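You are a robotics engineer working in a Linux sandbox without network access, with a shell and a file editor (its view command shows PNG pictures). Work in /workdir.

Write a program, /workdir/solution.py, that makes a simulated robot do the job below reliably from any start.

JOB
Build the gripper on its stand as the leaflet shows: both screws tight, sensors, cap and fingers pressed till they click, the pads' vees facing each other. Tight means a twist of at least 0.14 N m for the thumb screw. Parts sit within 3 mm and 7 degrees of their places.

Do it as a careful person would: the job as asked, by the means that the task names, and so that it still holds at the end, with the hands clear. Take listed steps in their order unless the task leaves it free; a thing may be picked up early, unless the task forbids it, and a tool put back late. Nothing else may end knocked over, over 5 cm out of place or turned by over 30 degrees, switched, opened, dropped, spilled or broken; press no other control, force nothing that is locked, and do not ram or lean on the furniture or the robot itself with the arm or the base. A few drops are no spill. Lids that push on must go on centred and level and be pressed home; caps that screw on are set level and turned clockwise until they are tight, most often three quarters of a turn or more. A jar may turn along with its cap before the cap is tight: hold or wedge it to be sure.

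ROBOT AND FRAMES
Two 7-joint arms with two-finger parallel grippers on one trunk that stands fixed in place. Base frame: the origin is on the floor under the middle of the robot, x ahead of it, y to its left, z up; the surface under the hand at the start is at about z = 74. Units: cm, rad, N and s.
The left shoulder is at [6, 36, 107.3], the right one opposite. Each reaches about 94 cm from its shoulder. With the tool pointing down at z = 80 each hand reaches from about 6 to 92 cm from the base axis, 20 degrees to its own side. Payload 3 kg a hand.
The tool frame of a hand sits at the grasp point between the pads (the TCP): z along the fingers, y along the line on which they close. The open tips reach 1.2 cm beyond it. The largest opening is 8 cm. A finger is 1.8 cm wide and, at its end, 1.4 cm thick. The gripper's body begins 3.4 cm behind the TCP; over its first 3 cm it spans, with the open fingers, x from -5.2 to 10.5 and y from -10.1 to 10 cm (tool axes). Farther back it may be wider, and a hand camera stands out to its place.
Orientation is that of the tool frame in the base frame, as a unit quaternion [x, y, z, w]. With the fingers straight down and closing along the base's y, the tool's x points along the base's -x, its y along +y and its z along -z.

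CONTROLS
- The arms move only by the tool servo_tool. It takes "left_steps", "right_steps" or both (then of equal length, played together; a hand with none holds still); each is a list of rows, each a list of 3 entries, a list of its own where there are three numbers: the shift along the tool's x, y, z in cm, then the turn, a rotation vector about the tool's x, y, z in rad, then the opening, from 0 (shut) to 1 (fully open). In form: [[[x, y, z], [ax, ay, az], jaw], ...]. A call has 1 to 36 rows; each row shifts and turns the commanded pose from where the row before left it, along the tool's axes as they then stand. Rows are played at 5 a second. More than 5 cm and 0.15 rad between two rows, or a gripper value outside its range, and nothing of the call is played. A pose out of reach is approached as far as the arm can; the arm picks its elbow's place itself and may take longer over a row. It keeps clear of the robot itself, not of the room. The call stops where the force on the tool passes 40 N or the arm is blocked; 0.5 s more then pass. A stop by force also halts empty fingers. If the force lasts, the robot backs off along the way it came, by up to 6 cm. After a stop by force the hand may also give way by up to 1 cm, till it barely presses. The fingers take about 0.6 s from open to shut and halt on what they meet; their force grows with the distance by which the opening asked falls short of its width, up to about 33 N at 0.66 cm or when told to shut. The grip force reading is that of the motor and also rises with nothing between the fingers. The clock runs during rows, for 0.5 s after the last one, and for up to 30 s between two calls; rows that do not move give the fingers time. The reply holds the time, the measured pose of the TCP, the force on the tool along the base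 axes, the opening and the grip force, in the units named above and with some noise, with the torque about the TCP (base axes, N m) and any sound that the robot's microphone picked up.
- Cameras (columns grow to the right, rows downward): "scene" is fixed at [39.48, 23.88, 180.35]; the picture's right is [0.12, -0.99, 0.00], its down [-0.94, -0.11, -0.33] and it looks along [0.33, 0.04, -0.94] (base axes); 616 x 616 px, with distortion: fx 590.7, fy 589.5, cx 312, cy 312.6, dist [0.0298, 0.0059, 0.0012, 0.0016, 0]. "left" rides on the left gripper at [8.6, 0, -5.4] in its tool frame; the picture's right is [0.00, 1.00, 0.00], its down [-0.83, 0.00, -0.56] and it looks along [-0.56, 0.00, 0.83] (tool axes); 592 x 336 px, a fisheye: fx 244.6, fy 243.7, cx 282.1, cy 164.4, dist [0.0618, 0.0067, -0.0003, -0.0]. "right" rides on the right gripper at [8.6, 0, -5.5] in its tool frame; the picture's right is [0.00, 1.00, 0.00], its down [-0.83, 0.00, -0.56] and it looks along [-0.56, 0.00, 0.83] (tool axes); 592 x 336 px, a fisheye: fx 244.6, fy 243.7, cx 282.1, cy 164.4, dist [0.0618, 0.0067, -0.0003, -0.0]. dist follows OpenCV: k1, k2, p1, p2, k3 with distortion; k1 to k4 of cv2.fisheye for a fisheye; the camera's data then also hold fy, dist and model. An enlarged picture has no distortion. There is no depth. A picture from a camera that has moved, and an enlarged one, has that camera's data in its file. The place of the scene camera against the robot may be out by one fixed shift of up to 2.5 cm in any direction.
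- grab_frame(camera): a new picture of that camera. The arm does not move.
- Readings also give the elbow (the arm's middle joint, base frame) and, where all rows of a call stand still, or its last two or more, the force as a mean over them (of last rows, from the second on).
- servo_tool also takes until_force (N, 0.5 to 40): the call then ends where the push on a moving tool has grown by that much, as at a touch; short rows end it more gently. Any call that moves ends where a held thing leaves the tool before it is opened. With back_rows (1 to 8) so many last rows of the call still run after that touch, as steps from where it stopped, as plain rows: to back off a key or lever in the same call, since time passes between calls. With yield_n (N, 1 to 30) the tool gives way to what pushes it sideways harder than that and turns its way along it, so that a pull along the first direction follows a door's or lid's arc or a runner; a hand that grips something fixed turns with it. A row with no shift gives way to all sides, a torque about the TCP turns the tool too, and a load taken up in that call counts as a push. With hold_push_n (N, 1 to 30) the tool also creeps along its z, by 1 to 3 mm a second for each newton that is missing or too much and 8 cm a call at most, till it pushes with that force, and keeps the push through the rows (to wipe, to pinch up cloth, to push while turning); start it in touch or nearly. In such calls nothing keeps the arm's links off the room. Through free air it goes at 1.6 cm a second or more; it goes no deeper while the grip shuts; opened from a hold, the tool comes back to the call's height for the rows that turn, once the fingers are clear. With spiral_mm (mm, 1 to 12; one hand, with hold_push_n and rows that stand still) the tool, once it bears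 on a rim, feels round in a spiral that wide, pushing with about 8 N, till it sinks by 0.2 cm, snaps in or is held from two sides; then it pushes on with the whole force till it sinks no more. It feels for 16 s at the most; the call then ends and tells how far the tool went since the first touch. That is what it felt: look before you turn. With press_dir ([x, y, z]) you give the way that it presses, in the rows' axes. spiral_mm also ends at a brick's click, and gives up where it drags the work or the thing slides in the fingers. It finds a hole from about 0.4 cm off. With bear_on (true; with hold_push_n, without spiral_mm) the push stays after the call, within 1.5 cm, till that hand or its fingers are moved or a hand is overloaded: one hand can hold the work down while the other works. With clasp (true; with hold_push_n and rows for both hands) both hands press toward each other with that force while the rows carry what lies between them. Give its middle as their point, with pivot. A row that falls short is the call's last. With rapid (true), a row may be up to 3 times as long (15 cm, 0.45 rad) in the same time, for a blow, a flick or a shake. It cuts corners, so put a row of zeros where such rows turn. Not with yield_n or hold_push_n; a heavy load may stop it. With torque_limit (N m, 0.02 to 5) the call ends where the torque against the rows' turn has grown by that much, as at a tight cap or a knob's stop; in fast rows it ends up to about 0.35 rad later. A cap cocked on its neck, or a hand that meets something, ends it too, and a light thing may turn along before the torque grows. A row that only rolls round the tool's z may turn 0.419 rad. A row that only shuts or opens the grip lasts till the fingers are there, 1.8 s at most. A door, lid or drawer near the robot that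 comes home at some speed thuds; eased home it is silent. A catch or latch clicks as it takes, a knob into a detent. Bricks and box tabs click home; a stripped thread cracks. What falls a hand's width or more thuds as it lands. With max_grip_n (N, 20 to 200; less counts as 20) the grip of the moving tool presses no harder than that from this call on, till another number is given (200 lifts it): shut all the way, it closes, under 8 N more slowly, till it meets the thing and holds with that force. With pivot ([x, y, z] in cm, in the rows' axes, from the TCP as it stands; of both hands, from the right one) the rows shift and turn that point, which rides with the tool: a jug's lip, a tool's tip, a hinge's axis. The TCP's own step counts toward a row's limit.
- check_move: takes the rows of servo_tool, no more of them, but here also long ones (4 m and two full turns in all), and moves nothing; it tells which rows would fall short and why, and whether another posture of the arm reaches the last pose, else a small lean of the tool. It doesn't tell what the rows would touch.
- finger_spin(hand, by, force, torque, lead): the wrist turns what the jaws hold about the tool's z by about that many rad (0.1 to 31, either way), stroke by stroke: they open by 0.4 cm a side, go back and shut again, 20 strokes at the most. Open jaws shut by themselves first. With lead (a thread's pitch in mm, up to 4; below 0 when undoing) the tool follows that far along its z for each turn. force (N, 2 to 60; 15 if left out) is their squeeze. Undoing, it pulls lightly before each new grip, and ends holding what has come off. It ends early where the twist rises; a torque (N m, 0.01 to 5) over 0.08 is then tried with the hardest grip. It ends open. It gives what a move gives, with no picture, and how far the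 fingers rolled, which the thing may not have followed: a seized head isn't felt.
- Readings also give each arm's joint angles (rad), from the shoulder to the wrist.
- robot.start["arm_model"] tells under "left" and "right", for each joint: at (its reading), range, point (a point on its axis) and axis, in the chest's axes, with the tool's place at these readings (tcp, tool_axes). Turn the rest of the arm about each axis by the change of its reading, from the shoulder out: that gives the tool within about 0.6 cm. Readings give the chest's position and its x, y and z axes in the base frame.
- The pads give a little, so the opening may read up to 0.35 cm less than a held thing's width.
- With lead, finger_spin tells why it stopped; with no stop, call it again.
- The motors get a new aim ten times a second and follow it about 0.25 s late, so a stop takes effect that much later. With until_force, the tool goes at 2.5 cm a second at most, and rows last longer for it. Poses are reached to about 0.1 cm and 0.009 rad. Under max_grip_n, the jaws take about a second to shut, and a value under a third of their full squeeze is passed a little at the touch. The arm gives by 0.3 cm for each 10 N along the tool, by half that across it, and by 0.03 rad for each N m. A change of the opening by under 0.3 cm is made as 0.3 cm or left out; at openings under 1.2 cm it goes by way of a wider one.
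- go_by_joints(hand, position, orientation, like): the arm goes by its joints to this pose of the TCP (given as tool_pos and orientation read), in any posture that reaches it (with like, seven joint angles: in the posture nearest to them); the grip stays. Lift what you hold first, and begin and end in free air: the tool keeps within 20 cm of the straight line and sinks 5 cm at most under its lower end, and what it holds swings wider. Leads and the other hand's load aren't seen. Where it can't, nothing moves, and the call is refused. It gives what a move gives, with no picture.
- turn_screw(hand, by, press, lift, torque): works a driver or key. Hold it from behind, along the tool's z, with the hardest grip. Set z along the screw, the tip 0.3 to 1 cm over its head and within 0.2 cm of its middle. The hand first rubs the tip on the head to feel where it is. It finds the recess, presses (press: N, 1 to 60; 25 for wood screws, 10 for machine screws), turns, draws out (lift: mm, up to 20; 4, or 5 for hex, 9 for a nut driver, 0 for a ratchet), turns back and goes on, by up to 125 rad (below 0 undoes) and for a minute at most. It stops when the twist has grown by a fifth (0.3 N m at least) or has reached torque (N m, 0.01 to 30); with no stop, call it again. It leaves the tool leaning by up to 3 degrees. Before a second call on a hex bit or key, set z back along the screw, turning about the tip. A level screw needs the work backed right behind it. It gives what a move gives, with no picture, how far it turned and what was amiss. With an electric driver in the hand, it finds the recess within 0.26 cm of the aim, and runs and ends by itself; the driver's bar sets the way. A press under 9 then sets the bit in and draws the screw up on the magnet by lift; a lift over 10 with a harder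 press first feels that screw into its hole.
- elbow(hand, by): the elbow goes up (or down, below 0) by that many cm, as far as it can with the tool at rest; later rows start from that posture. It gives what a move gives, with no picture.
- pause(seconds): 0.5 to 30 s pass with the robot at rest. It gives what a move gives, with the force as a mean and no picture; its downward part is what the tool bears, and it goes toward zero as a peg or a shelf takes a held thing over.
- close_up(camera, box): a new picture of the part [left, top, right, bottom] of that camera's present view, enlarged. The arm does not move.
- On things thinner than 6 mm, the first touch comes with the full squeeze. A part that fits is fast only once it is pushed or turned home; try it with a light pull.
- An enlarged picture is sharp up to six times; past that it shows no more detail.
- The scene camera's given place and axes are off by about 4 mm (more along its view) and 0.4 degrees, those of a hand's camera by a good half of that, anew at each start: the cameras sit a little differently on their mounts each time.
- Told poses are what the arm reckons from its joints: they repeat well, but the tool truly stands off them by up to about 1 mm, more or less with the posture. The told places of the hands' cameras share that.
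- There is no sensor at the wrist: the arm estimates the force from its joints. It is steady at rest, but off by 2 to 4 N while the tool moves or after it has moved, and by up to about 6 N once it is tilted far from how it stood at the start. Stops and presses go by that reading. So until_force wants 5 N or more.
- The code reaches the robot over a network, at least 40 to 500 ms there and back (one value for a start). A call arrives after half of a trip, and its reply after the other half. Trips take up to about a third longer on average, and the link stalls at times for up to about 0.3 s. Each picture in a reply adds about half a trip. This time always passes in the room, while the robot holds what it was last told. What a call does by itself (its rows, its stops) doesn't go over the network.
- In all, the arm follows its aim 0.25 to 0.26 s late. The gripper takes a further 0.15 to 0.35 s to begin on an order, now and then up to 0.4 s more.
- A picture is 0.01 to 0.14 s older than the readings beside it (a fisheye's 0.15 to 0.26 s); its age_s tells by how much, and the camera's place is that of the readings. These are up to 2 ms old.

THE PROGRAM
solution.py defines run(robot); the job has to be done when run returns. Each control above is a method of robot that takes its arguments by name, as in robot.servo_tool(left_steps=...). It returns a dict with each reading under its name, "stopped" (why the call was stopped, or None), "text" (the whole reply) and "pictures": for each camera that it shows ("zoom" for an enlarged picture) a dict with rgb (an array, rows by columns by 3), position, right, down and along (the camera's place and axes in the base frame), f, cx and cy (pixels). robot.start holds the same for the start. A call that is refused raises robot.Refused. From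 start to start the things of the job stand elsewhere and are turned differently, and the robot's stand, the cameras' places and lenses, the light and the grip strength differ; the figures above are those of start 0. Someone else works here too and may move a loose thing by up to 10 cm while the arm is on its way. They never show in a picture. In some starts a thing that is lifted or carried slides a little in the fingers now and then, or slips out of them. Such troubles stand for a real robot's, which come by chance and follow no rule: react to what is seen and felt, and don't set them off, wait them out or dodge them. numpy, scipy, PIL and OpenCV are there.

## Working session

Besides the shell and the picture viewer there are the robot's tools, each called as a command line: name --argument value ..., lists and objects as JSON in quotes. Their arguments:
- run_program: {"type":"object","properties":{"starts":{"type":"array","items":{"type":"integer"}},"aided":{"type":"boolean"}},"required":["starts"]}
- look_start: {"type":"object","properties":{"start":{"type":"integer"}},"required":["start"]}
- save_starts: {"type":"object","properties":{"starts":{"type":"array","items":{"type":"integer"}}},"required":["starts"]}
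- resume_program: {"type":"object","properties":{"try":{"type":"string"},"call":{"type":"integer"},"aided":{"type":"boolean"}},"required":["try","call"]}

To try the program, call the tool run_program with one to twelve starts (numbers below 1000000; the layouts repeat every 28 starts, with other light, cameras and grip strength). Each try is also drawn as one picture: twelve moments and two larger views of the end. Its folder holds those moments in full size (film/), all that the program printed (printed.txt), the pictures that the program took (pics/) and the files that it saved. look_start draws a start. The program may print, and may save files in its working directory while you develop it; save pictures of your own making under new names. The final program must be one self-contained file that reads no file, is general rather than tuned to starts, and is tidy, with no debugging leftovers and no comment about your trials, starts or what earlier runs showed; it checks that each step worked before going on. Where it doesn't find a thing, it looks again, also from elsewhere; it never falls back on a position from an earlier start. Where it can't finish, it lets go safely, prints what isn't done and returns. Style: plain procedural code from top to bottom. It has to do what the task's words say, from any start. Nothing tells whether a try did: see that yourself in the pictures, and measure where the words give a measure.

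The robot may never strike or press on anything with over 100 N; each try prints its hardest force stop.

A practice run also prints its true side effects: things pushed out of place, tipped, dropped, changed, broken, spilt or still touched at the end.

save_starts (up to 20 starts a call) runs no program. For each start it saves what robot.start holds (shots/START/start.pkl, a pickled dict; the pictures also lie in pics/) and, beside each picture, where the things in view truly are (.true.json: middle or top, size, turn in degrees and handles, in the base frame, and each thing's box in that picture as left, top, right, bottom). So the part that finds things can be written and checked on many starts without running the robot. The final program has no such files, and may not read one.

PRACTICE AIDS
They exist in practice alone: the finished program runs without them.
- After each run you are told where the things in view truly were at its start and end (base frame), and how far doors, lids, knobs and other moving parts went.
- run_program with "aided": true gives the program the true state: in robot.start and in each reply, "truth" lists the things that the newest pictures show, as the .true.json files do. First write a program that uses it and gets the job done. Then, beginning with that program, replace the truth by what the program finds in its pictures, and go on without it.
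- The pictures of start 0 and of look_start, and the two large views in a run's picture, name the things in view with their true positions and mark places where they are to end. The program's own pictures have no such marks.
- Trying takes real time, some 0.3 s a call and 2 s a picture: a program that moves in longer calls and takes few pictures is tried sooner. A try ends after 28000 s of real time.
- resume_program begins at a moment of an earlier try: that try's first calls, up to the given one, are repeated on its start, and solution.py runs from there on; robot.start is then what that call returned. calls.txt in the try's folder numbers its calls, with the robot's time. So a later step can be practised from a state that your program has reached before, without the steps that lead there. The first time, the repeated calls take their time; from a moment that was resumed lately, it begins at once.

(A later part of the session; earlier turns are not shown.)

View /workdir/pics/m0.png

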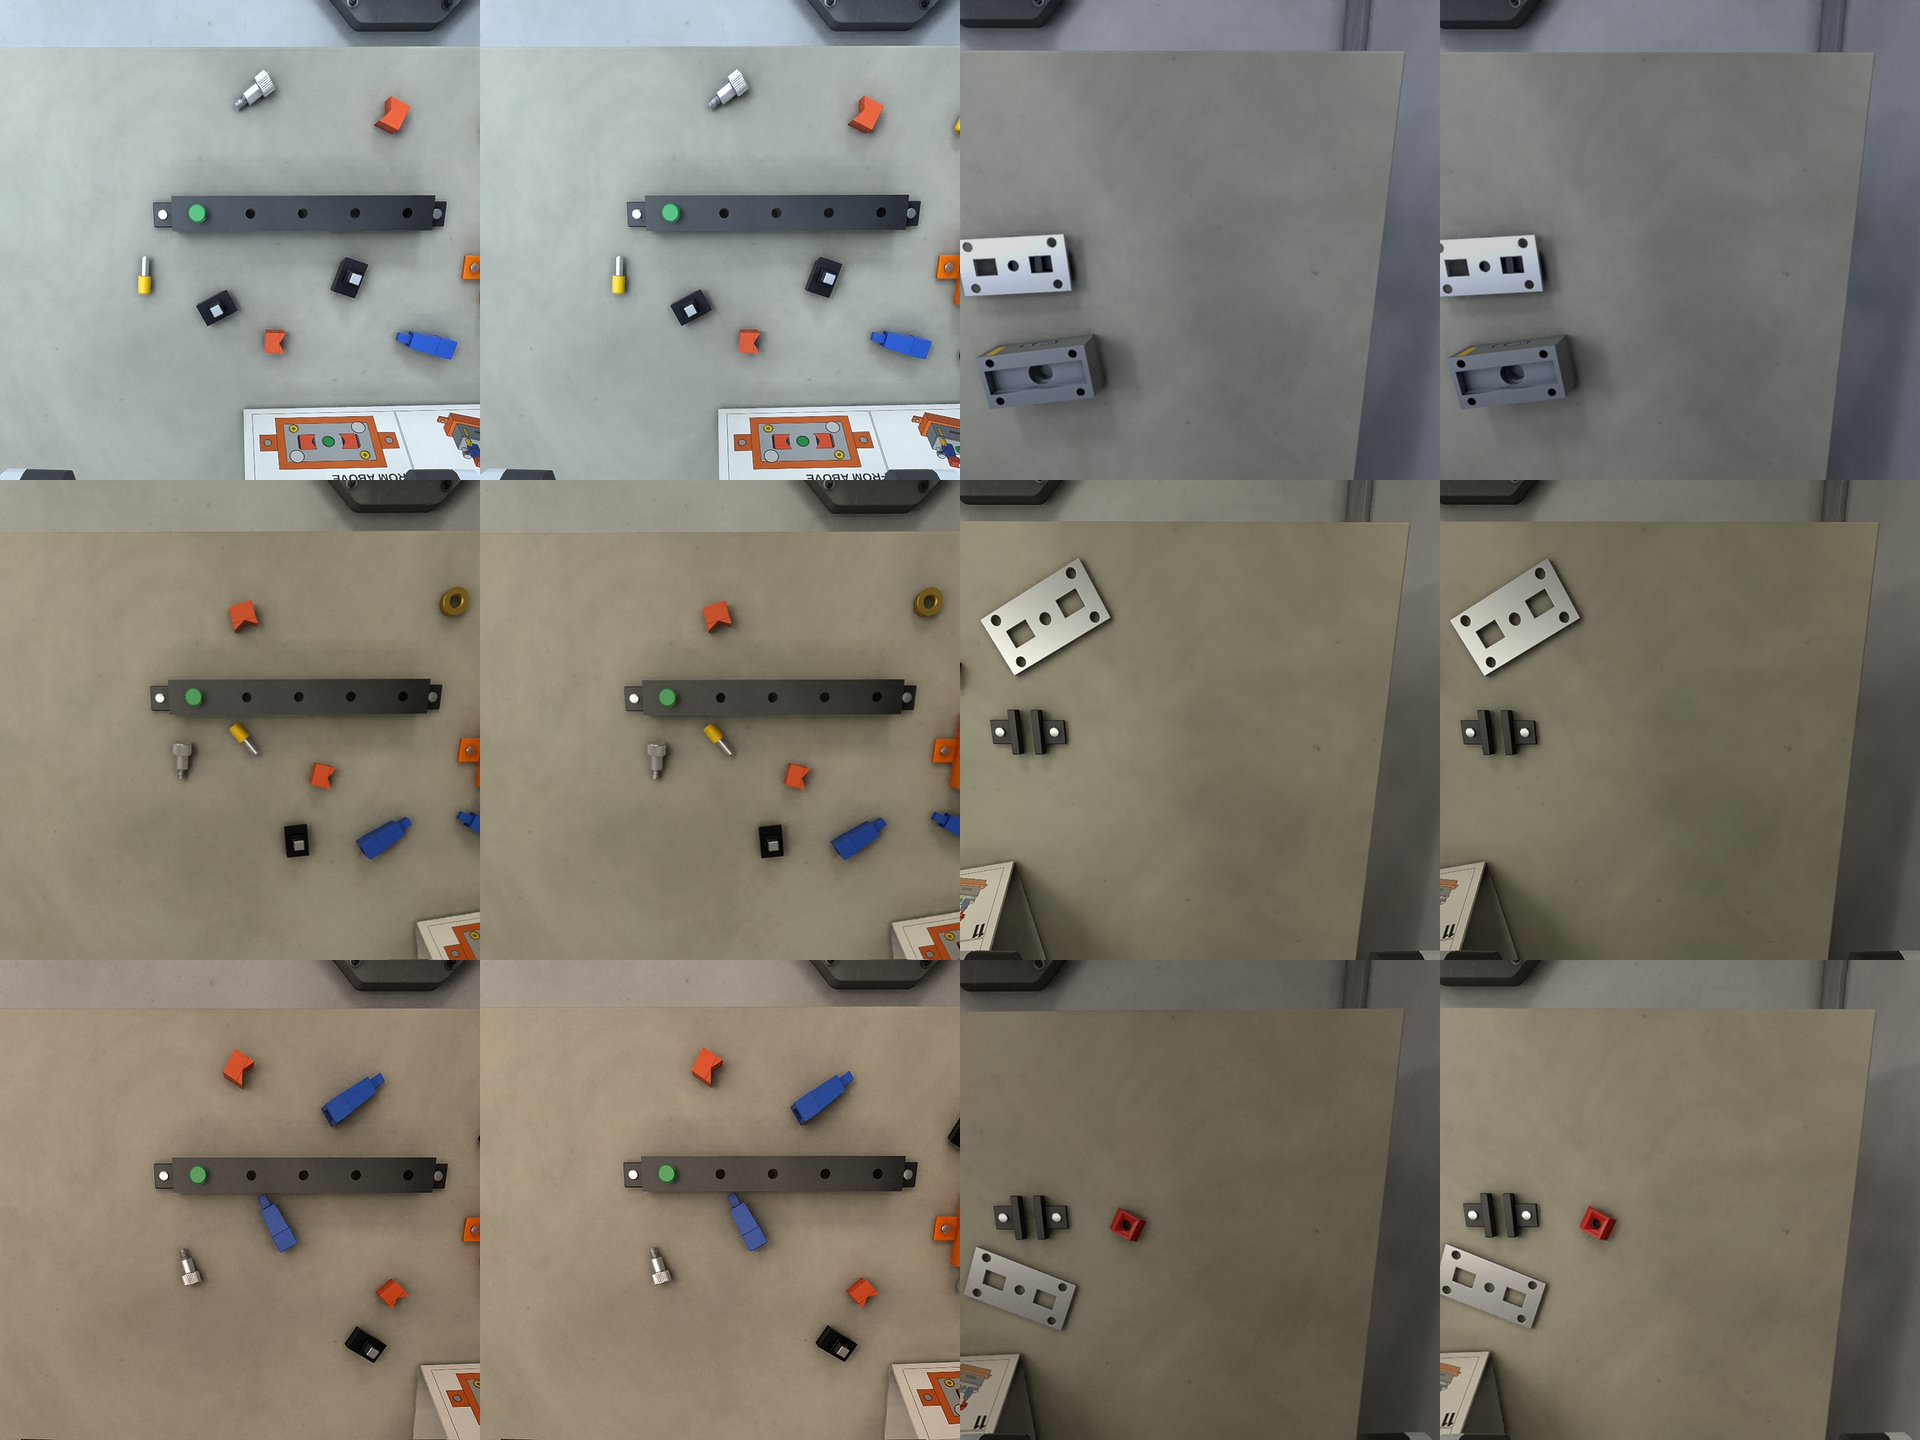

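```bash
cd /workdir && cat src/10_geom.py
```

```text
import cv2
import numpy as np
from scipy import ndimage
from scipy.optimize import least_squares
from scipy.spatial.transform import Rotation

# ------------------------------------------------------------------ frames
# Poses are 4x4 matrices, lengths are in cm.

X, Y, Z = np.eye(3)


def frame(pos=(0, 0, 0), rot=None):
    pose = np.eye(4)
    pose[:3, 3] = pos
    if rot is not None:
        pose[:3, :3] = rot
    return pose


def shift(x=0.0, y=0.0, z=0.0):
    return frame((x, y, z))


def turn(axis, degrees):
    return frame(rot=Rotation.from_rotvec(np.radians(degrees) * np.asarray(axis, float)).as_matrix())


def twist(values):
    """Pose from a shift and a rotation vector."""
    return frame(values[:3], cv2.Rodrigues(np.array(values[3:6], float))[0])


def rotvec(pose):
    return Rotation.from_matrix(pose[:3, :3]).as_rotvec()


def inv(pose):
    rot = pose[:3, :3].T
    return frame(-rot @ pose[:3, 3], rot)


def apply(pose, points):
    return np.asarray(points, float) @ pose[:3, :3].T + pose[:3, 3]


def unit(v):
    return v / np.maximum(np.linalg.norm(v, axis=-1, keepdims=True), 1e-9)


def angle_between(a, b):
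    return np.degrees(np.arccos(np.clip(unit(a) @ unit(b), -1, 1)))


def heading(v):
    return np.degrees(np.arctan2(v[1], v[0]))


def wrap(degrees):
    return (degrees + 180) % 360 - 180


# ------------------------------------------------------------------ shapes
# A shape is a set of convex solids, with points sampled along its edges and over its faces.


def rect(dx, dy, z, x=0.0, y=0.0):
    return np.array([[x + sx * dx / 2, y + sy * dy / 2, z] for sx, sy in ((-1, -1), (1, -1), (1, 1), (-1, 1))])


def circle(radius, z, x=0.0, y=0.0):
    a = np.linspace(0, 2 * np.pi, 36, endpoint=False)
    return np.c_[x + radius * np.cos(a), y + radius * np.sin(a), np.full(36, z)]


def box(colour, dx, dy, z0, z1, x=0.0, y=0.0):
    return colour, [rect(dx, dy, z0, x, y), rect(dx, dy, z1, x, y)]


def rod(colour, radius, z0, z1, below=0.0, above=0.0, x=0.0, y=0.0):
    """Cylinder with optional chamfers."""
    profile = [(radius - below, z0)] * bool(below) + [(radius, z0 + below), (radius, z1 - above)]
    profile += [(radius - above, z1)] * bool(above)
    return colour, [circle(r, z, x, y) for r, z in profile]


def edge_samples(a, b, left, right, step):
    """Rows of point, tangent and the normals of the two faces that meet there."""
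    n = int(np.ceil(np.linalg.norm(b - a) / step))
    s = (np.arange(n)[:, None] + 0.5) / n
    return np.c_[a + s * (b - a), np.tile(np.r_[unit(b - a), left, right], (n, 1))]


def inside(planes, points, margin=0.0):
    return (points @ planes[:, :3].T - planes[:, 3] < margin).all(1)


def make_shape(lofts, rims=(), step=0.137):
    """lofts: (colour, rings from the bottom up); rims: (outline, normal) of holes and marks on a face."""
    solids, edges = [], []
    for colour, rings in lofts:
        rings = np.array(rings, float)
        levels, n = rings.shape[:2]
        sides = unit(np.cross(np.roll(rings, -1, 1)[:-1] - rings[:-1], rings[1:] - rings[:-1]))
        normals = np.concatenate([np.tile(-Z, (1, n, 1)), sides, np.tile(Z, (1, n, 1))])
        planes = np.c_[sides.reshape(-1, 3), (sides * rings[:-1]).sum(2).ravel()]
        planes = np.vstack([planes, np.r_[-Z, -rings[0, 0, 2]], np.r_[Z, rings[-1, 0, 2]]])
        solids.append({"colour": colour, "planes": planes, "corners": rings.reshape(-1, 3)})
        for k in range(levels):
            for i in range(n):
                edges.append(edge_samples(rings[k, i], rings[k, (i + 1) % n], normals[k, i], normals[k + 1, i], step))
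                if k + 1 < levels:
                    edges.append(edge_samples(rings[k, i], rings[k + 1, i], sides[k, i - 1], sides[k, i], step))
    edges = np.vstack(edges)
    seam = np.zeros(len(edges), bool)
    for solid in solids:
        p, a, b = edges[:, :3], 0.02 * edges[:, 6:9], 0.02 * edges[:, 9:]
        across = inside(solid["planes"], p + a - b, -0.005) | inside(solid["planes"], p - a + b, -0.005)
        seam |= across & ~inside(solid["planes"], p + a + b)
    edges = edges[~seam]
    sharp = (edges[:, 6:9] * edges[:, 9:]).sum(1) < 0.9
    marks = [edge_samples(a, b, normal, normal, step) for rim, normal in rims for a, b in zip(rim, np.roll(rim, -1, 0))]
    edges = np.vstack([edges] + marks)
    corners = np.vstack([solid["corners"] for solid in solids])
    middle = (corners.min(0) + corners.max(0)) / 2
    return {"solids": solids, "edges": edges, "sharp": np.r_[sharp, np.ones(len(edges) - len(sharp), bool)],
            "corners": corners, "middle": middle, "radius": np.linalg.norm(corners - middle, axis=1).max()}


def ray_entry(planes, eye, points, shrink=0.0):
    """Share of the way from eye to each point at which a convex solid is entered (inf if it is missed)."""
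    slope = (points - eye) @ planes[:, :3].T
    room = planes[:, 3] - shrink - planes[:, :3] @ eye
    with np.errstate(divide="ignore", invalid="ignore"):
        t = room / slope
    enter = np.where(slope < 0, t, -np.inf).max(1)
    leave = np.where(slope >= 0, t, np.inf).min(1)
    return np.where((enter < leave) & (leave > 0), enter, np.inf)


def hidden(shape, pose, eye, points):
    """Which points (base frame) the shape hides from the eye."""
    result = np.zeros(len(points), bool)
    middle, rays = apply(pose, shape["middle"]) - eye, unit(points - eye)
    near = np.linalg.norm(np.cross(rays, middle), axis=1) < shape["radius"]
    if near.any():
        back = inv(pose)
        for solid in shape["solids"]:
            result[near] |= ray_entry(solid["planes"], apply(back, eye), apply(back, points[near]), 0.02) < 1
    return result


def visible_edges(shape, pose, eye, others=()):
    """Indices of the edge samples seen from eye, and which of them lie on an outline."""
    edges = shape["edges"]
    view = unit(apply(inv(pose), eye) - edges[:, :3])
    a, b = (view * edges[:, 6:9]).sum(1), (view * edges[:, 9:]).sum(1)
    outline = (a > 0) != (b > 0)
    index = np.nonzero(outline | (shape["sharp"] & (np.minimum(a, b) > 0.12)))[0]
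    for other, place in [(shape, pose), *others]:
        index = index[~hidden(other, place, eye, apply(pose, edges[index, :3]))]
    return index, outline[index]


# ------------------------------------------------------------------ pictures
# A view holds a picture without distortion: pose (of the camera), f, centre and rgb.


def project(view, points):
    local = apply(inv(view["pose"]), points)
    return view["f"] * local[..., :2] / np.maximum(local[..., 2:], 1e-3) + view["centre"]


def back_project(view, pixels, height):
    pixels = np.asarray(pixels, float)
    rays = np.concatenate([(pixels - view["centre"]) / view["f"], np.ones(pixels.shape[:-1] + (1,))], -1)
    rays, eye = rays @ view["pose"][:3, :3].T, view["pose"][:3, 3]
    return eye + rays * (height - eye[2]) / np.minimum(rays[..., 2:], -1e-3)


def sample(image, pixels):
    pixels = np.asarray(pixels, np.float32)
    return cv2.remap(image, pixels[..., 0], pixels[..., 1], cv2.INTER_LINEAR, borderMode=cv2.BORDER_REPLICATE)


def in_picture(view, pixels, border=3):
    height, width = view["rgb"].shape[:2]
    return ((pixels > border) & (pixels < [width - 1 - border, height - 1 - border])).all(-1)


def make_view(picture):
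    axes = np.c_[picture["right"], picture["down"], picture["along"]]
    rgb = np.asarray(picture["rgb"], np.float32)
    return {"pose": frame(picture["position"], Rotation.from_matrix(axes).as_matrix()), "f": picture["f"],
            "centre": np.array([picture["cx"], picture["cy"]]) - 0.5, "rgb": rgb,
            "tone": cv2.GaussianBlur(np.sqrt(rgb + 4) * 16, (0, 0), 0.9)}


def match_edges(view, shape, pose, reach, others=()):
    """For each visible edge sample, the best edge of the picture within reach (pixels) across it."""
    index, outline = visible_edges(shape, pose, view["pose"][:3, 3], others)
    edges = shape["edges"][index]
    pixels = project(view, apply(pose, edges[:, :3]))
    along = project(view, apply(pose, edges[:, :3] + 0.01 * edges[:, 3:6])) - pixels
    keep = in_picture(view, pixels, reach / 2 + 3)
    index, outline, pixels, along = index[keep], outline[keep], pixels[keep], unit(along[keep])
    across = np.c_[-along[:, 1], along[:, 0]]
    match = {"index": index, "outline": outline, "across": across, "found": pixels, "strength": np.zeros(len(index))}
    if not len(index):
        return match
    steps = np.arange(-np.ceil(reach) - 2, np.ceil(reach) + 3)
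    line = pixels[:, None] + steps[None, :, None] * across[:, None]
    strips = [sample(view["tone"], line + s * along[:, None]) for s in (-2.0, 0.0, 2.0)]
    profile = sum(strips) / 3
    slope = np.linalg.norm(profile[:, 2:] - profile[:, :-2], axis=2) / 2
    lengthwise = np.linalg.norm(strips[2] - strips[0], axis=2)[:, 2:-2] / 4
    before, peak, after, steps = slope[:, :-2], slope[:, 1:-1], slope[:, 2:], steps[2:-2]
    clear = np.maximum(peak - 1.5 * lengthwise, 0) * ((peak >= before) & (peak > after))
    best = np.argmax(np.sqrt(np.minimum(clear, 20)) * np.exp(-0.7 * (steps / reach) ** 2), 1)
    before, peak, after, clear = (a[np.arange(len(best)), best] for a in (before, peak, after, clear))
    offset = steps[best] + np.clip(0.5 * (after - before) / np.maximum(2 * peak - before - after, 1e-6), -0.5, 0.5)
    match.update(found=pixels + offset[:, None] * across, strength=clear)
    return match


def edge_errors(view, shape, pose, match):
    pixels = project(view, apply(pose, shape["edges"][match["index"], :3]))
    return ((pixels - match["found"]) * match["across"]).sum(1)


def edge_weights(match):
    return np.clip((match["strength"] - 0.8) / 5, 0, 1) * np.where(match["outline"], 1.0, 0.6)


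def robust_solve(errors, weights, values, prior, scale, rounds=5):
    """Gauss-Newton steps on errors(values) in pixels, with outliers faded and a prior spread round zero."""
    base = errors(values)
    slopes = np.stack([(errors(values + 1e-5 * e) - base) / 1e-5 for e in np.eye(len(values))], 1)
    step = np.zeros(len(values))
    for k in range(rounds):
        w = weights / (1 + ((base + slopes @ step) / (scale * (1 + 2 * 0.4 ** k))) ** 2) ** 2 / (4 + scale ** 2)
        step = -np.linalg.solve(slopes.T @ (slopes * w[:, None]) + np.diag(prior ** -2.0),
                                slopes.T @ (w * base) + values / prior ** 2)
    return values + step
```

```bash
cd /workdir && cat src/20_parts.py src/30_motion.py ex_common.py build.sh last.sh; cat ex.py
```

```text
# ------------------------------------------------------------------ the parts
# Each has its origin in the middle of its foot, and z up as it sits in the gripper.

CORNERS = [(sx * 4.2, sy * 2.05) for sx in (-1, 1) for sy in (-1, 1)]
SHAPES = {
    "stand": make_shape([box("orange", 13, 7.6, 0, 2.9)]
                        + [rod("metal", 0.4, 2.9, 3.8, above=0.12, x=x) for x in (-3, 3)]
                        + [box("orange", 2.2, 2.4, 0, 0.3, x) for x in (-7.6, 7.6)], step=0.237),
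    "housing": make_shape([box("grey", 11, 5.6, 0, 4.8)],
                          [(circle(0.43, 4.8, x, y), Z) for x, y in CORNERS] + [(rect(10, 2.6, 4.8), Z)], 0.237),
    "piston": make_shape([rod("metal", 1.0, 0, 0.8), rod("metal", 0.5, 0.8, 3.55, above=0.1)],
                         []),
    "bush": make_shape([rod("brass", 1.18, 0, 1.0)], [(circle(0.63, 1.0), Z), (circle(0.63, 0), -Z)]),
    "wedge": make_shape([("red", [rect(3.2, 2.4, 0), rect(2.0, 2.4, 1.3)])], [(circle(0.53, 1.3), Z)]),
    "jaw": make_shape([("black", [rect(3.03, 2.46, 0, -0.385), rect(3.66, 2.46, 1.35, -0.07)]),
                       box("black", 1.45, 1.41, 1.35, 2.05), box("metal", 1.0, 1.0, 2.05, 3.3)]),
    "cover": make_shape([box("metal", 11, 5.6, 0, 0.5)],
                        [(rim, normal) for z, normal in ((0.5, Z), (0, -Z))
                         for rim in [circle(0.48, z, x, y) for x, y in CORNERS]
                         + [circle(0.56, z), rect(2.25, 1.7, z, -2.8), rect(2.25, 1.7, z, 2.8)]], 0.237),
    "screw": make_shape([rod("metal", 0.39, 0, 1.2, below=0.1), rod("metal", 0.66, 1.2, 2.75),
                         rod("metal", 0.91, 2.75, 3.9)]),
    "cap": make_shape([rod("green", 0.54, 0, 0.4), rod("green", 0.8, 0.4, 1.58, above=0.1)]),
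    "sensor": make_shape([rod("metal", 0.4, 0, 2.02, below=0.1), rod("yellow", 0.64, 2.02, 3.8, above=0.1)]),
    "finger": make_shape([box("blue", 1.98, 1.98, 0, 1.82), ("blue", [rect(1.89, 1.89, 1.82), rect(1.58, 1.58, 4.6)]),
                          box("blue", 0.87, 0.87, 4.6, 5.9)], [(rect(1.1, 1.1, 0), -Z)]),
    "pad": make_shape([("coral", [[[-1, 0, z], [0.44, 0, z], [1.04, 1.1, z], [-1, 1.1, z]] for z in (0, 1.78)]),
                       ("coral", [[[-1, -1.1, z], [1.04, -1.1, z], [0.44, 0, z], [-1, 0, z]] for z in (0, 1.78)])]),
}


# ------------------------------------------------------------------ the arms

HANDS = ("left", "right")
SIDE = {"left": 1, "right": -1}
DOWN = frame(rot=np.diag([-1.0, 1.0, -1.0]))
link = {}
arms = {hand: {} for hand in HANDS}


def call(name, **arguments):
    """Use a control and keep the readings that it gives."""
    reply = getattr(link["robot"], name)(**arguments)
    keep_readings(reply)
    return reply


def keep_readings(reply):
    for hand, arm in arms.items():
        if hand + "_tool_pos" in reply:
            arm["pose"] = frame(reply[hand + "_tool_pos"], Rotation.from_quat(reply[hand + "_orientation"]).as_matrix())
            arm["force"] = np.array(reply[hand + "_ft_force"])
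            arm["width"] = reply[hand + "_gripper_width"]
            arm["joints"] = np.array(reply[hand + "_joint angles"])
            arm["elbow"] = np.array(reply[hand + "_elbow"])


def tool_pose(pos, yaw, pitch=0.0):
    """Fingers down; at yaw 0 the camera is on the robot's side, and a positive pitch raises it."""
    return frame(pos) @ turn(Z, yaw) @ DOWN @ turn(Y, pitch)


def rows_through(start, poses, opening, step=4.0, swing=0.14):
    rows = []
    for goal in poses:
        change = rotvec(inv(start) @ goal)
        way = goal[:3, 3] - start[:3, 3]
        n = int(max(1, np.ceil(np.linalg.norm(way) / step), np.ceil(np.linalg.norm(change) / swing)))
        for k in range(n):
            axes = start[:3, :3] @ Rotation.from_rotvec(change * k / n).as_matrix()
            rows.append([(axes.T @ way / n).tolist(), (change / n).tolist(), float(np.clip(opening / 8, 0, 1))])
        start = goal
    return rows


def move(hand, poses, opening=None, step=4.0, rest=0, **options):
    """Move through the poses; returns the last reply."""
    arm = arms[hand]
    if opening is not None:
        arm["opening"] = opening
    rows = rows_through(arm["aim"], poses + poses[-1:] * rest, arm["opening"], step)
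    for k in range(0, len(rows), 36):
        reply = call("servo_tool", **{hand + "_steps": rows[k:k + 36]}, **options)
        if reply["stopped"]:
            break
    off = inv(poses[-1]) @ arm["pose"]
    arrived = np.linalg.norm(off[:3, 3]) < 0.6 and np.linalg.norm(rotvec(off)) < 0.05
    arm["aim"] = poses[-1] if arrived and not reply["stopped"] and "hold_push_n" not in options else arm["pose"]
    return reply


def grip(hand, opening, rest=0):
    return move(hand, [arms[hand]["aim"]], opening, rest=rest)


import pickle
def begin(robot):
    link['robot']=robot; keep_readings(robot.start)
    for h,a in arms.items(): a['aim']=a['pose']; a['opening']=8 if a['width']>7 else 0
    if 'truth' in robot.start: link['truth']=robot.start['truth']
STD=('t:','left_tool','left_ori','left_ft','left_wr','left_gr','left_joint ','left_elb','right_tool','right_ori','right_ft','right_wr','right_gr','right_joint ','right_elb','chest','left joints','right joints')
def say(tag,h,r):
    a=arms[h]
    print(tag,np.round(a['pose'][:3,3],2),'F',a['force'],'T',r.get(h+'_wrist_torque'),'w',a['width'],r.get(h+'_gripper_force'),[l.replace('the force on the tool changed by as much as was asked','FORCE').split('; the commanded')[0] for l in r['text'].split('\n') if not l.startswith(STD) and 'mean force' not in l])
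def tru(name):
    r=call('grab_frame',camera='scene'); link['truth']=r['truth']
    print('   TRUTH',[(t['centre'],t['yaw'],t['tilt']) for t in r['truth'] if name in t['name']])
def snap(h,box=(200,160,366,326)):
    return call('close_up',camera=h,box=list(box))
def up(P,d): return shift(z=d)@P
def goto(h,P,opening=None,z=92):
    a=arms[h]['aim']; 
    return move(h,[up(a,max(0,z-a[2,3])),up(P,max(0,z-P[2,3])),P],opening)
def xpick(h,P,o):
    goto(h,up(P,3),o); say('down',h,move(h,[P],step=1,until_force=8)); say('grip',h,grip(h,0,2))
    say('lift',h,move(h,[up(P,4)],step=1))
#!/bin/bash
cd /workdir
if [ -n "$1" ]; then cat $(ls src/[1-8]*.py) $@ > solution.py; else cat src/*.py > solution.py; fi
python3 -c "import ast;ast.parse(open('solution.py').read())"
#!/bin/bash
d=$(ls -d /workdir/runs/* | tail -1); cut -c1-${1:-260} $d/printed.txt
python3 /workdir/mont.py /workdir/pics/m0.png ${2:-4} ${3:-0.7} $(ls $d/pics/*zoom.png | tail -${4:-16}) 2>/dev/null
def pic(h,b): return (arms[h]['pose'],arms[h]['width'],snap(h,b)['pictures']['zoom'])
def run(robot):
    begin(robot); D={}
    cap=[t for t in robot.start['truth'] if 'cap' in t['name']][0]['centre']; S=np.array([cap[0]+5.3,cap[1]+36,77]); D['S']=S
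    D['survey']=[]
    for h in HANDS: move(h,[tool_pose([50,SIDE[h]*42,110],0)],8)
    for h,ys in (('left',(48,20)),('right',(-36,-8))):
        for y in ys:
            move(h,[tool_pose([81,y,112],0,22)],rest=2); D['survey'].append(pic(h,(170,0,395,225))); print(arms[h]['pose'][:3,3])
        move(h,[tool_pose([68,SIDE[h]*30,104],0,22)],rest=2)
        D[h,'f']=[pic(h,b) for b in [(110,215,230,335),(335,215,455,335)]]
        grip(h,2,2); D[h,'f'].append(pic(h,(215,200,350,335))); grip(h,8)
        D[h]=[]
        for yaw,pitch,d in [(-75,0,14),(-25,0,14),(25,0,14),(75,0,14),(40,30,19),(-10,25,16),(-50,30,19),(-20,-15,20),(0,10,26)]:
            P=tool_pose([0,0,0],yaw-SIDE[h]*25,pitch); P[:3,3]=S-P[:3,:3]@(np.array([8.6,0,-5.45])+(d+3)*np.array([-.47,0,.883]))
            if P[2,3]<83: P[2,3]=83
            move(h,[P],rest=2); print(np.round(arms[h]['pose'][:3,3]-P[:3,3],1))
            D[h].append(pic(h,(170,20,395,245)))
        move(h,[up(arms[h]['aim'],6),tool_pose([50,SIDE[h]*42,110],0)])
    pickle.dump(D,open('D.pkl','wb'))
```

```bash
cd /workdir && cat measure.py fingfit.py; ls; ls runs
```

```text
import pickle,sys
exec(open('src/10_geom.py').read())
from PIL import Image
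def draw(view,items,scale=1):
    im=np.ascontiguousarray(view['rgb'].clip(0,255).astype(np.uint8))
    if scale!=1: im=cv2.resize(im,None,fx=scale,fy=scale,interpolation=cv2.INTER_CUBIC)
    for shape,pose in items:
        idx,o=visible_edges(shape,pose,view['pose'][:3,3],[i for i in items if i[1] is not pose])
        for p,oo in zip(project(view,apply(pose,shape['edges'][idx,:3])),o):
            p=(p+.5)*scale-.5
            if abs(p).max()<5000: cv2.circle(im,(int(p[0]*16),int(p[1]*16)),14,(0,255,255) if oo else (255,0,255),-1,cv2.LINE_AA,4)
    return im
def tile(ims,out,cols,s):
    W=Image.new('RGB',(s*cols,s*((len(ims)+cols-1)//cols)))
    for i,im in enumerate(ims):
        W.paste(Image.fromarray(im).resize((s,s),Image.LANCZOS),(s*(i%cols),s*(i//cols)))
    W.save(out)
def holes(r,z,a,b): return [(circle(r,z,sx*a,sy*b),Z) for sx in(-1,1) for sy in(-1,1)]
M={}
M['gripper housing']=(lambda a,b,r,sl,sw,d,br: make_shape([box('g',11,5.6,0,4.8)],holes(r,4.8,a,b)+[(rect(sl,sw,4.8),Z)],0.237),[4.4,2.0,.45,9.4,2.6,1.5,1.2],(81.6,56,-125,0))
M['cover plate']=(lambda a,b,r,wx,wl,ww,cr,h: make_shape([box('g',11,5.6,0,h)],holes(r,h,a,b)+[(rect(wl,ww,h,s*wx),Z) for s in(-1,1)]+[(circle(cr,h),Z)],0.237),[4.4,2.0,.5,2.9,2.3,1.7,.57,.5],(65.5,51.6,-71,0))
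M['stand']=(lambda l,w,h,px,pr,ph: make_shape([box('o',l,w,0,h)]+[rod('m',pr,h,h+ph,0,.12,s*px) for s in(-1,1)],(),0.237),[13,7.6,3,3,.4,.7],(72,25,-90,0))
M['brass bush']=(lambda r,h,ri: make_shape([rod('b',r,0,h)],[(circle(ri,h),Z)]),[1.2,1,.62],(71.6,36.9,0,0))
M['steel piston']=(lambda r,h,rr,hh,c: make_shape([rod('m',r,0,h),rod('m',rr,h,hh,0,c)]),[1,.75,.5,3.6,.12],(78.2,12.5,0,0))
M['red wedge']=(lambda l,w,h,lt,r: make_shape([('r',[rect(l,w,0),rect(lt,w,h)])],[(circle(r,h),Z)]),[3.2,2.4,1.3,1.7,.52],(81,19.4,98,0))
M['base jaw']=(lambda x0,x1,x2,w,h,bl,bw,bh,p,ph: make_shape([('k',[rect(x1-x0,w,0,(x0+x1)/2),rect(x2-x0,w,h,(x0+x2)/2)]),box('k',bl,bw,h,bh),box('m',p,p,bh,ph)]),[-1.85,1.1,1.85,2.5,1.35,1.4,1.4,2.0,.95,3.3],(74.3,6.9,-61+180,0))
def pad(x0,xv,x1,w,h): return make_shape([('p',[[[x0,0,z],[xv,0,z],[x1,w/2,z],[x0,w/2,z]] for z in(0,h)]),('p',[[[x0,-w/2,z],[x1,-w/2,z],[xv,0,z],[x0,0,z]] for z in(0,h)])])
M['orange vee pad']=(lambda xv,x1,w,h: pad(-1,xv,x1,w,h),[.45,1,2.2,1.8],(59.2,-7.1,228,0))
M['grease cap']=(lambda r,h,c: make_shape([rod('g',r,0,h,0,c)]),[.8,1.2,.13],(66.7,-11,0,2.6))
M['yellow sensor']=(lambda r,h,rr,hh,c: make_shape([rod('m',r,0,h,.1),rod('y',rr,h,hh,0,c)]),[.38,2,.65,3.8,.13],(80.4,6.8,68,90))
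M['thumb screw']=(lambda r,h,r1,h1,r2,h2: make_shape([rod('m',r,0,h,.1),rod('m',r1,h,h1),rod('m',r2,h1,h2,0,0)]),[.38,1.1,.62,2.6,.9,3.9],(64.5,18.2,-64,81))
M['blue finger']=(lambda w,h,w1,w2,h1,p,h2: make_shape([box('b',w,w,0,h),('b',[rect(w1,w1,h),rect(w2,w2,h1)]),box('b',p,p,h1,h2)]),[2,1.8,1.92,1.5,4.8,.9,5.9],(73.3,-14.1,-70,94))
if __name__=='__main__':
    D=pickle.load(open('runs/006_start0/D.pkl','rb'))
    ims=[]
    for name in sys.argv[1:]:
        name=[k for k in M if name in k][0]
        f,d,(x,y,yaw,t)=M[name]; d=np.array(d,float); sh=f(*d)
        views=[make_view(D[k]) for k in D if k[0]==name]
        if t<10: P=shift(x,y,74+t)@turn(Z,yaw)
        else:
            dirn={'yellow sensor':-110,'thumb screw':175,'blue finger':-70}[name]
            P=shift(x,y,{'yellow sensor':74.65,'thumb screw':74.7,'blue finger':74.9}[name])@turn(Z,dirn)@turn(Y,t)@shift(*-sh['middle'])
        nd=len(d); nv=len(views); d=d+0.0007
        val=np.zeros(nd+6+6*nv)
        pr=np.r_[np.full(nd,.15),.3,.3,.05 if t<10 else .1,[.002,.002,.1] if t<10 else [.05,.05,.05],np.tile([.08,.08,.05,.003,.003,.003],nv)]
        C=P@shift(*sh['middle'])
        def unpack(val):
            s=f(*(d+val[:nd])); Pp=shift(*C[:3,3])@twist(val[nd:nd+6])@shift(*-C[:3,3])@P
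            return s,Pp,[dict(v,pose=v['pose']@twist(val[nd+6+6*i:nd+12+6*i])) for i,v in enumerate(views)]
        for reach in (14,10,6,4,3,3):
            s,Pp,vs=unpack(val); ms=[match_edges(v,s,Pp,reach) for v in vs]
            cache={}
            def err(val):
                k=tuple(val[:nd])
                if k not in cache: cache[k]=f(*(d+val[:nd]))
                s=cache[k]; Pp=shift(*C[:3,3])@twist(val[nd:nd+6])@shift(*-C[:3,3])@P
                vs=[dict(v,pose=v['pose']@twist(val[nd+6+6*i:nd+12+6*i])) for i,v in enumerate(views)]
                return np.concatenate([edge_errors(v,s,Pp,m) for v,m in zip(vs,ms)])
            val=robust_solve(err,np.concatenate([edge_weights(m) for m in ms]),val,pr,reach/3)
        s,Pp,vs=unpack(val)
        print(name,dict(zip(f.__code__.co_varnames,np.round(d+val[:nd],2).tolist())),np.round(Pp[:3,3],2),round(angle_between(Pp[:3,2],Z),1),np.round(np.median(abs(err(val))),2))
        ims.append(draw(vs[1],[(s,Pp)]))
    tile(ims,'pics/m0.png',4,450)
from measure import *
import glob
def segs(q):
    a,z0,y1,y2,y1b,y2b,tx,tz,ly0,lx1,ly1,by0,bx1,by1,hx,hz,t0,t1=q
    return [((a,y1,z0+.1),(a,y1b,.6)),((a,y2,z0+.1),(a,y2b,.6)),((tx,.25,tz),(tx,1.3,tz)),((-a,.15,z0),(-a,.75,z0)),
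            ((a+.03,ly0,z0-.1),(lx1,ly1,-2.1)),((-a,by0,z0-.1),(-bx1,by1,-1.9)),((-.7,t0,z0),(.6,t1,z0)),((a,1.0,z0),(a,1.35,z0)),((a,.15,z0),(a,.8,z0))],((hx,-3,hz),(hx,3,hz))
def shape(q,w):
    s,body=segs(q)
    L=[np.array(g)*[1,k,1]+[0,k*w/2,0] for g in s for k in(1,-1)]+[np.array(body)]
    e=np.vstack([edge_samples(l[0],l[1],X,X,10*np.linalg.norm(l[1]-l[0])/119) for l in L])
    return {'solids':[],'edges':e,'sharp':np.ones(len(e),bool),'middle':np.zeros(3),'radius':0}
q0=np.array([.875,-.68,.86,1.42,.85,1.38,.7,1.08,1.6,1.0,2.4,.9,1.0,1.55,1.4,-3.5,.82,.82])
cams=[]
for f in sorted(glob.glob('runs/010_*/D.pkl')):
    D=pickle.load(open(f,'rb'))
    for h in D:
        cams.append([(dict(make_view(p),pose=inv(P)@make_view(p)['pose']),round(w)) for P,w,p in D[h]])
nq=len(q0); val=np.zeros(nq+6*len(cams))
pr=np.r_[.05,.3,np.full(nq-2,.2),np.tile([.12,.12,.2,.004,.004,.004],len(cams))]; pr[6]=.05; pr[14]=.1
def unpack(val):
    S={w:shape(q0+val[:nq],w) for w in(0,8)}
    return [(dict(v,pose=v['pose']@twist(val[nq+6*i:nq+6*i+6])),S[w]) for i,c in enumerate(cams) for v,w in c]
I=np.eye(4)
for it,reach in enumerate((30,22,15,10,10,6,4,3,3)):
    ms=[match_edges(v,s,I,reach) for v,s in unpack(val)]
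    err=lambda val: np.concatenate([edge_errors(v,s,I,m) for (v,s),m in zip(unpack(val),ms)])
    p=pr.copy()
    if it<3: p[:nq]=.003
    val=robust_solve(err,np.concatenate([edge_weights(m) for m in ms]),val,p,reach/3)
    print(reach,np.median(abs(err(val))))
print(np.round(q0+val[:nq],3).tolist()); print(np.round(val[nq:].reshape(-1,6)*[10,10,10,57,57,57],2)); 
s,b=segs(q0+val[:nq]); print(np.round(s,3).tolist(),np.round(b,3).tolist())
tile([draw(v,[(s,I)]) for v,s in unpack(val)[:6]],'pics/m0.png',3,500)
print([np.round(c[0][0]['pose'][:3,3],2) for c in cams])
build.sh
ex.py
ex_common.py
ex_lib.py
fingfit.py
last.sh
measure.py
mont.py
pics
runs
shots
solution.py
src
start0
003_start0
004_start0
005_start0
006_start0
007_start0
008_start0
009_start0
010_start0
010_start1
010_start2
010_start3
010_start4
010_start5
011_start13
011_start22
011_start27
011_start6
```

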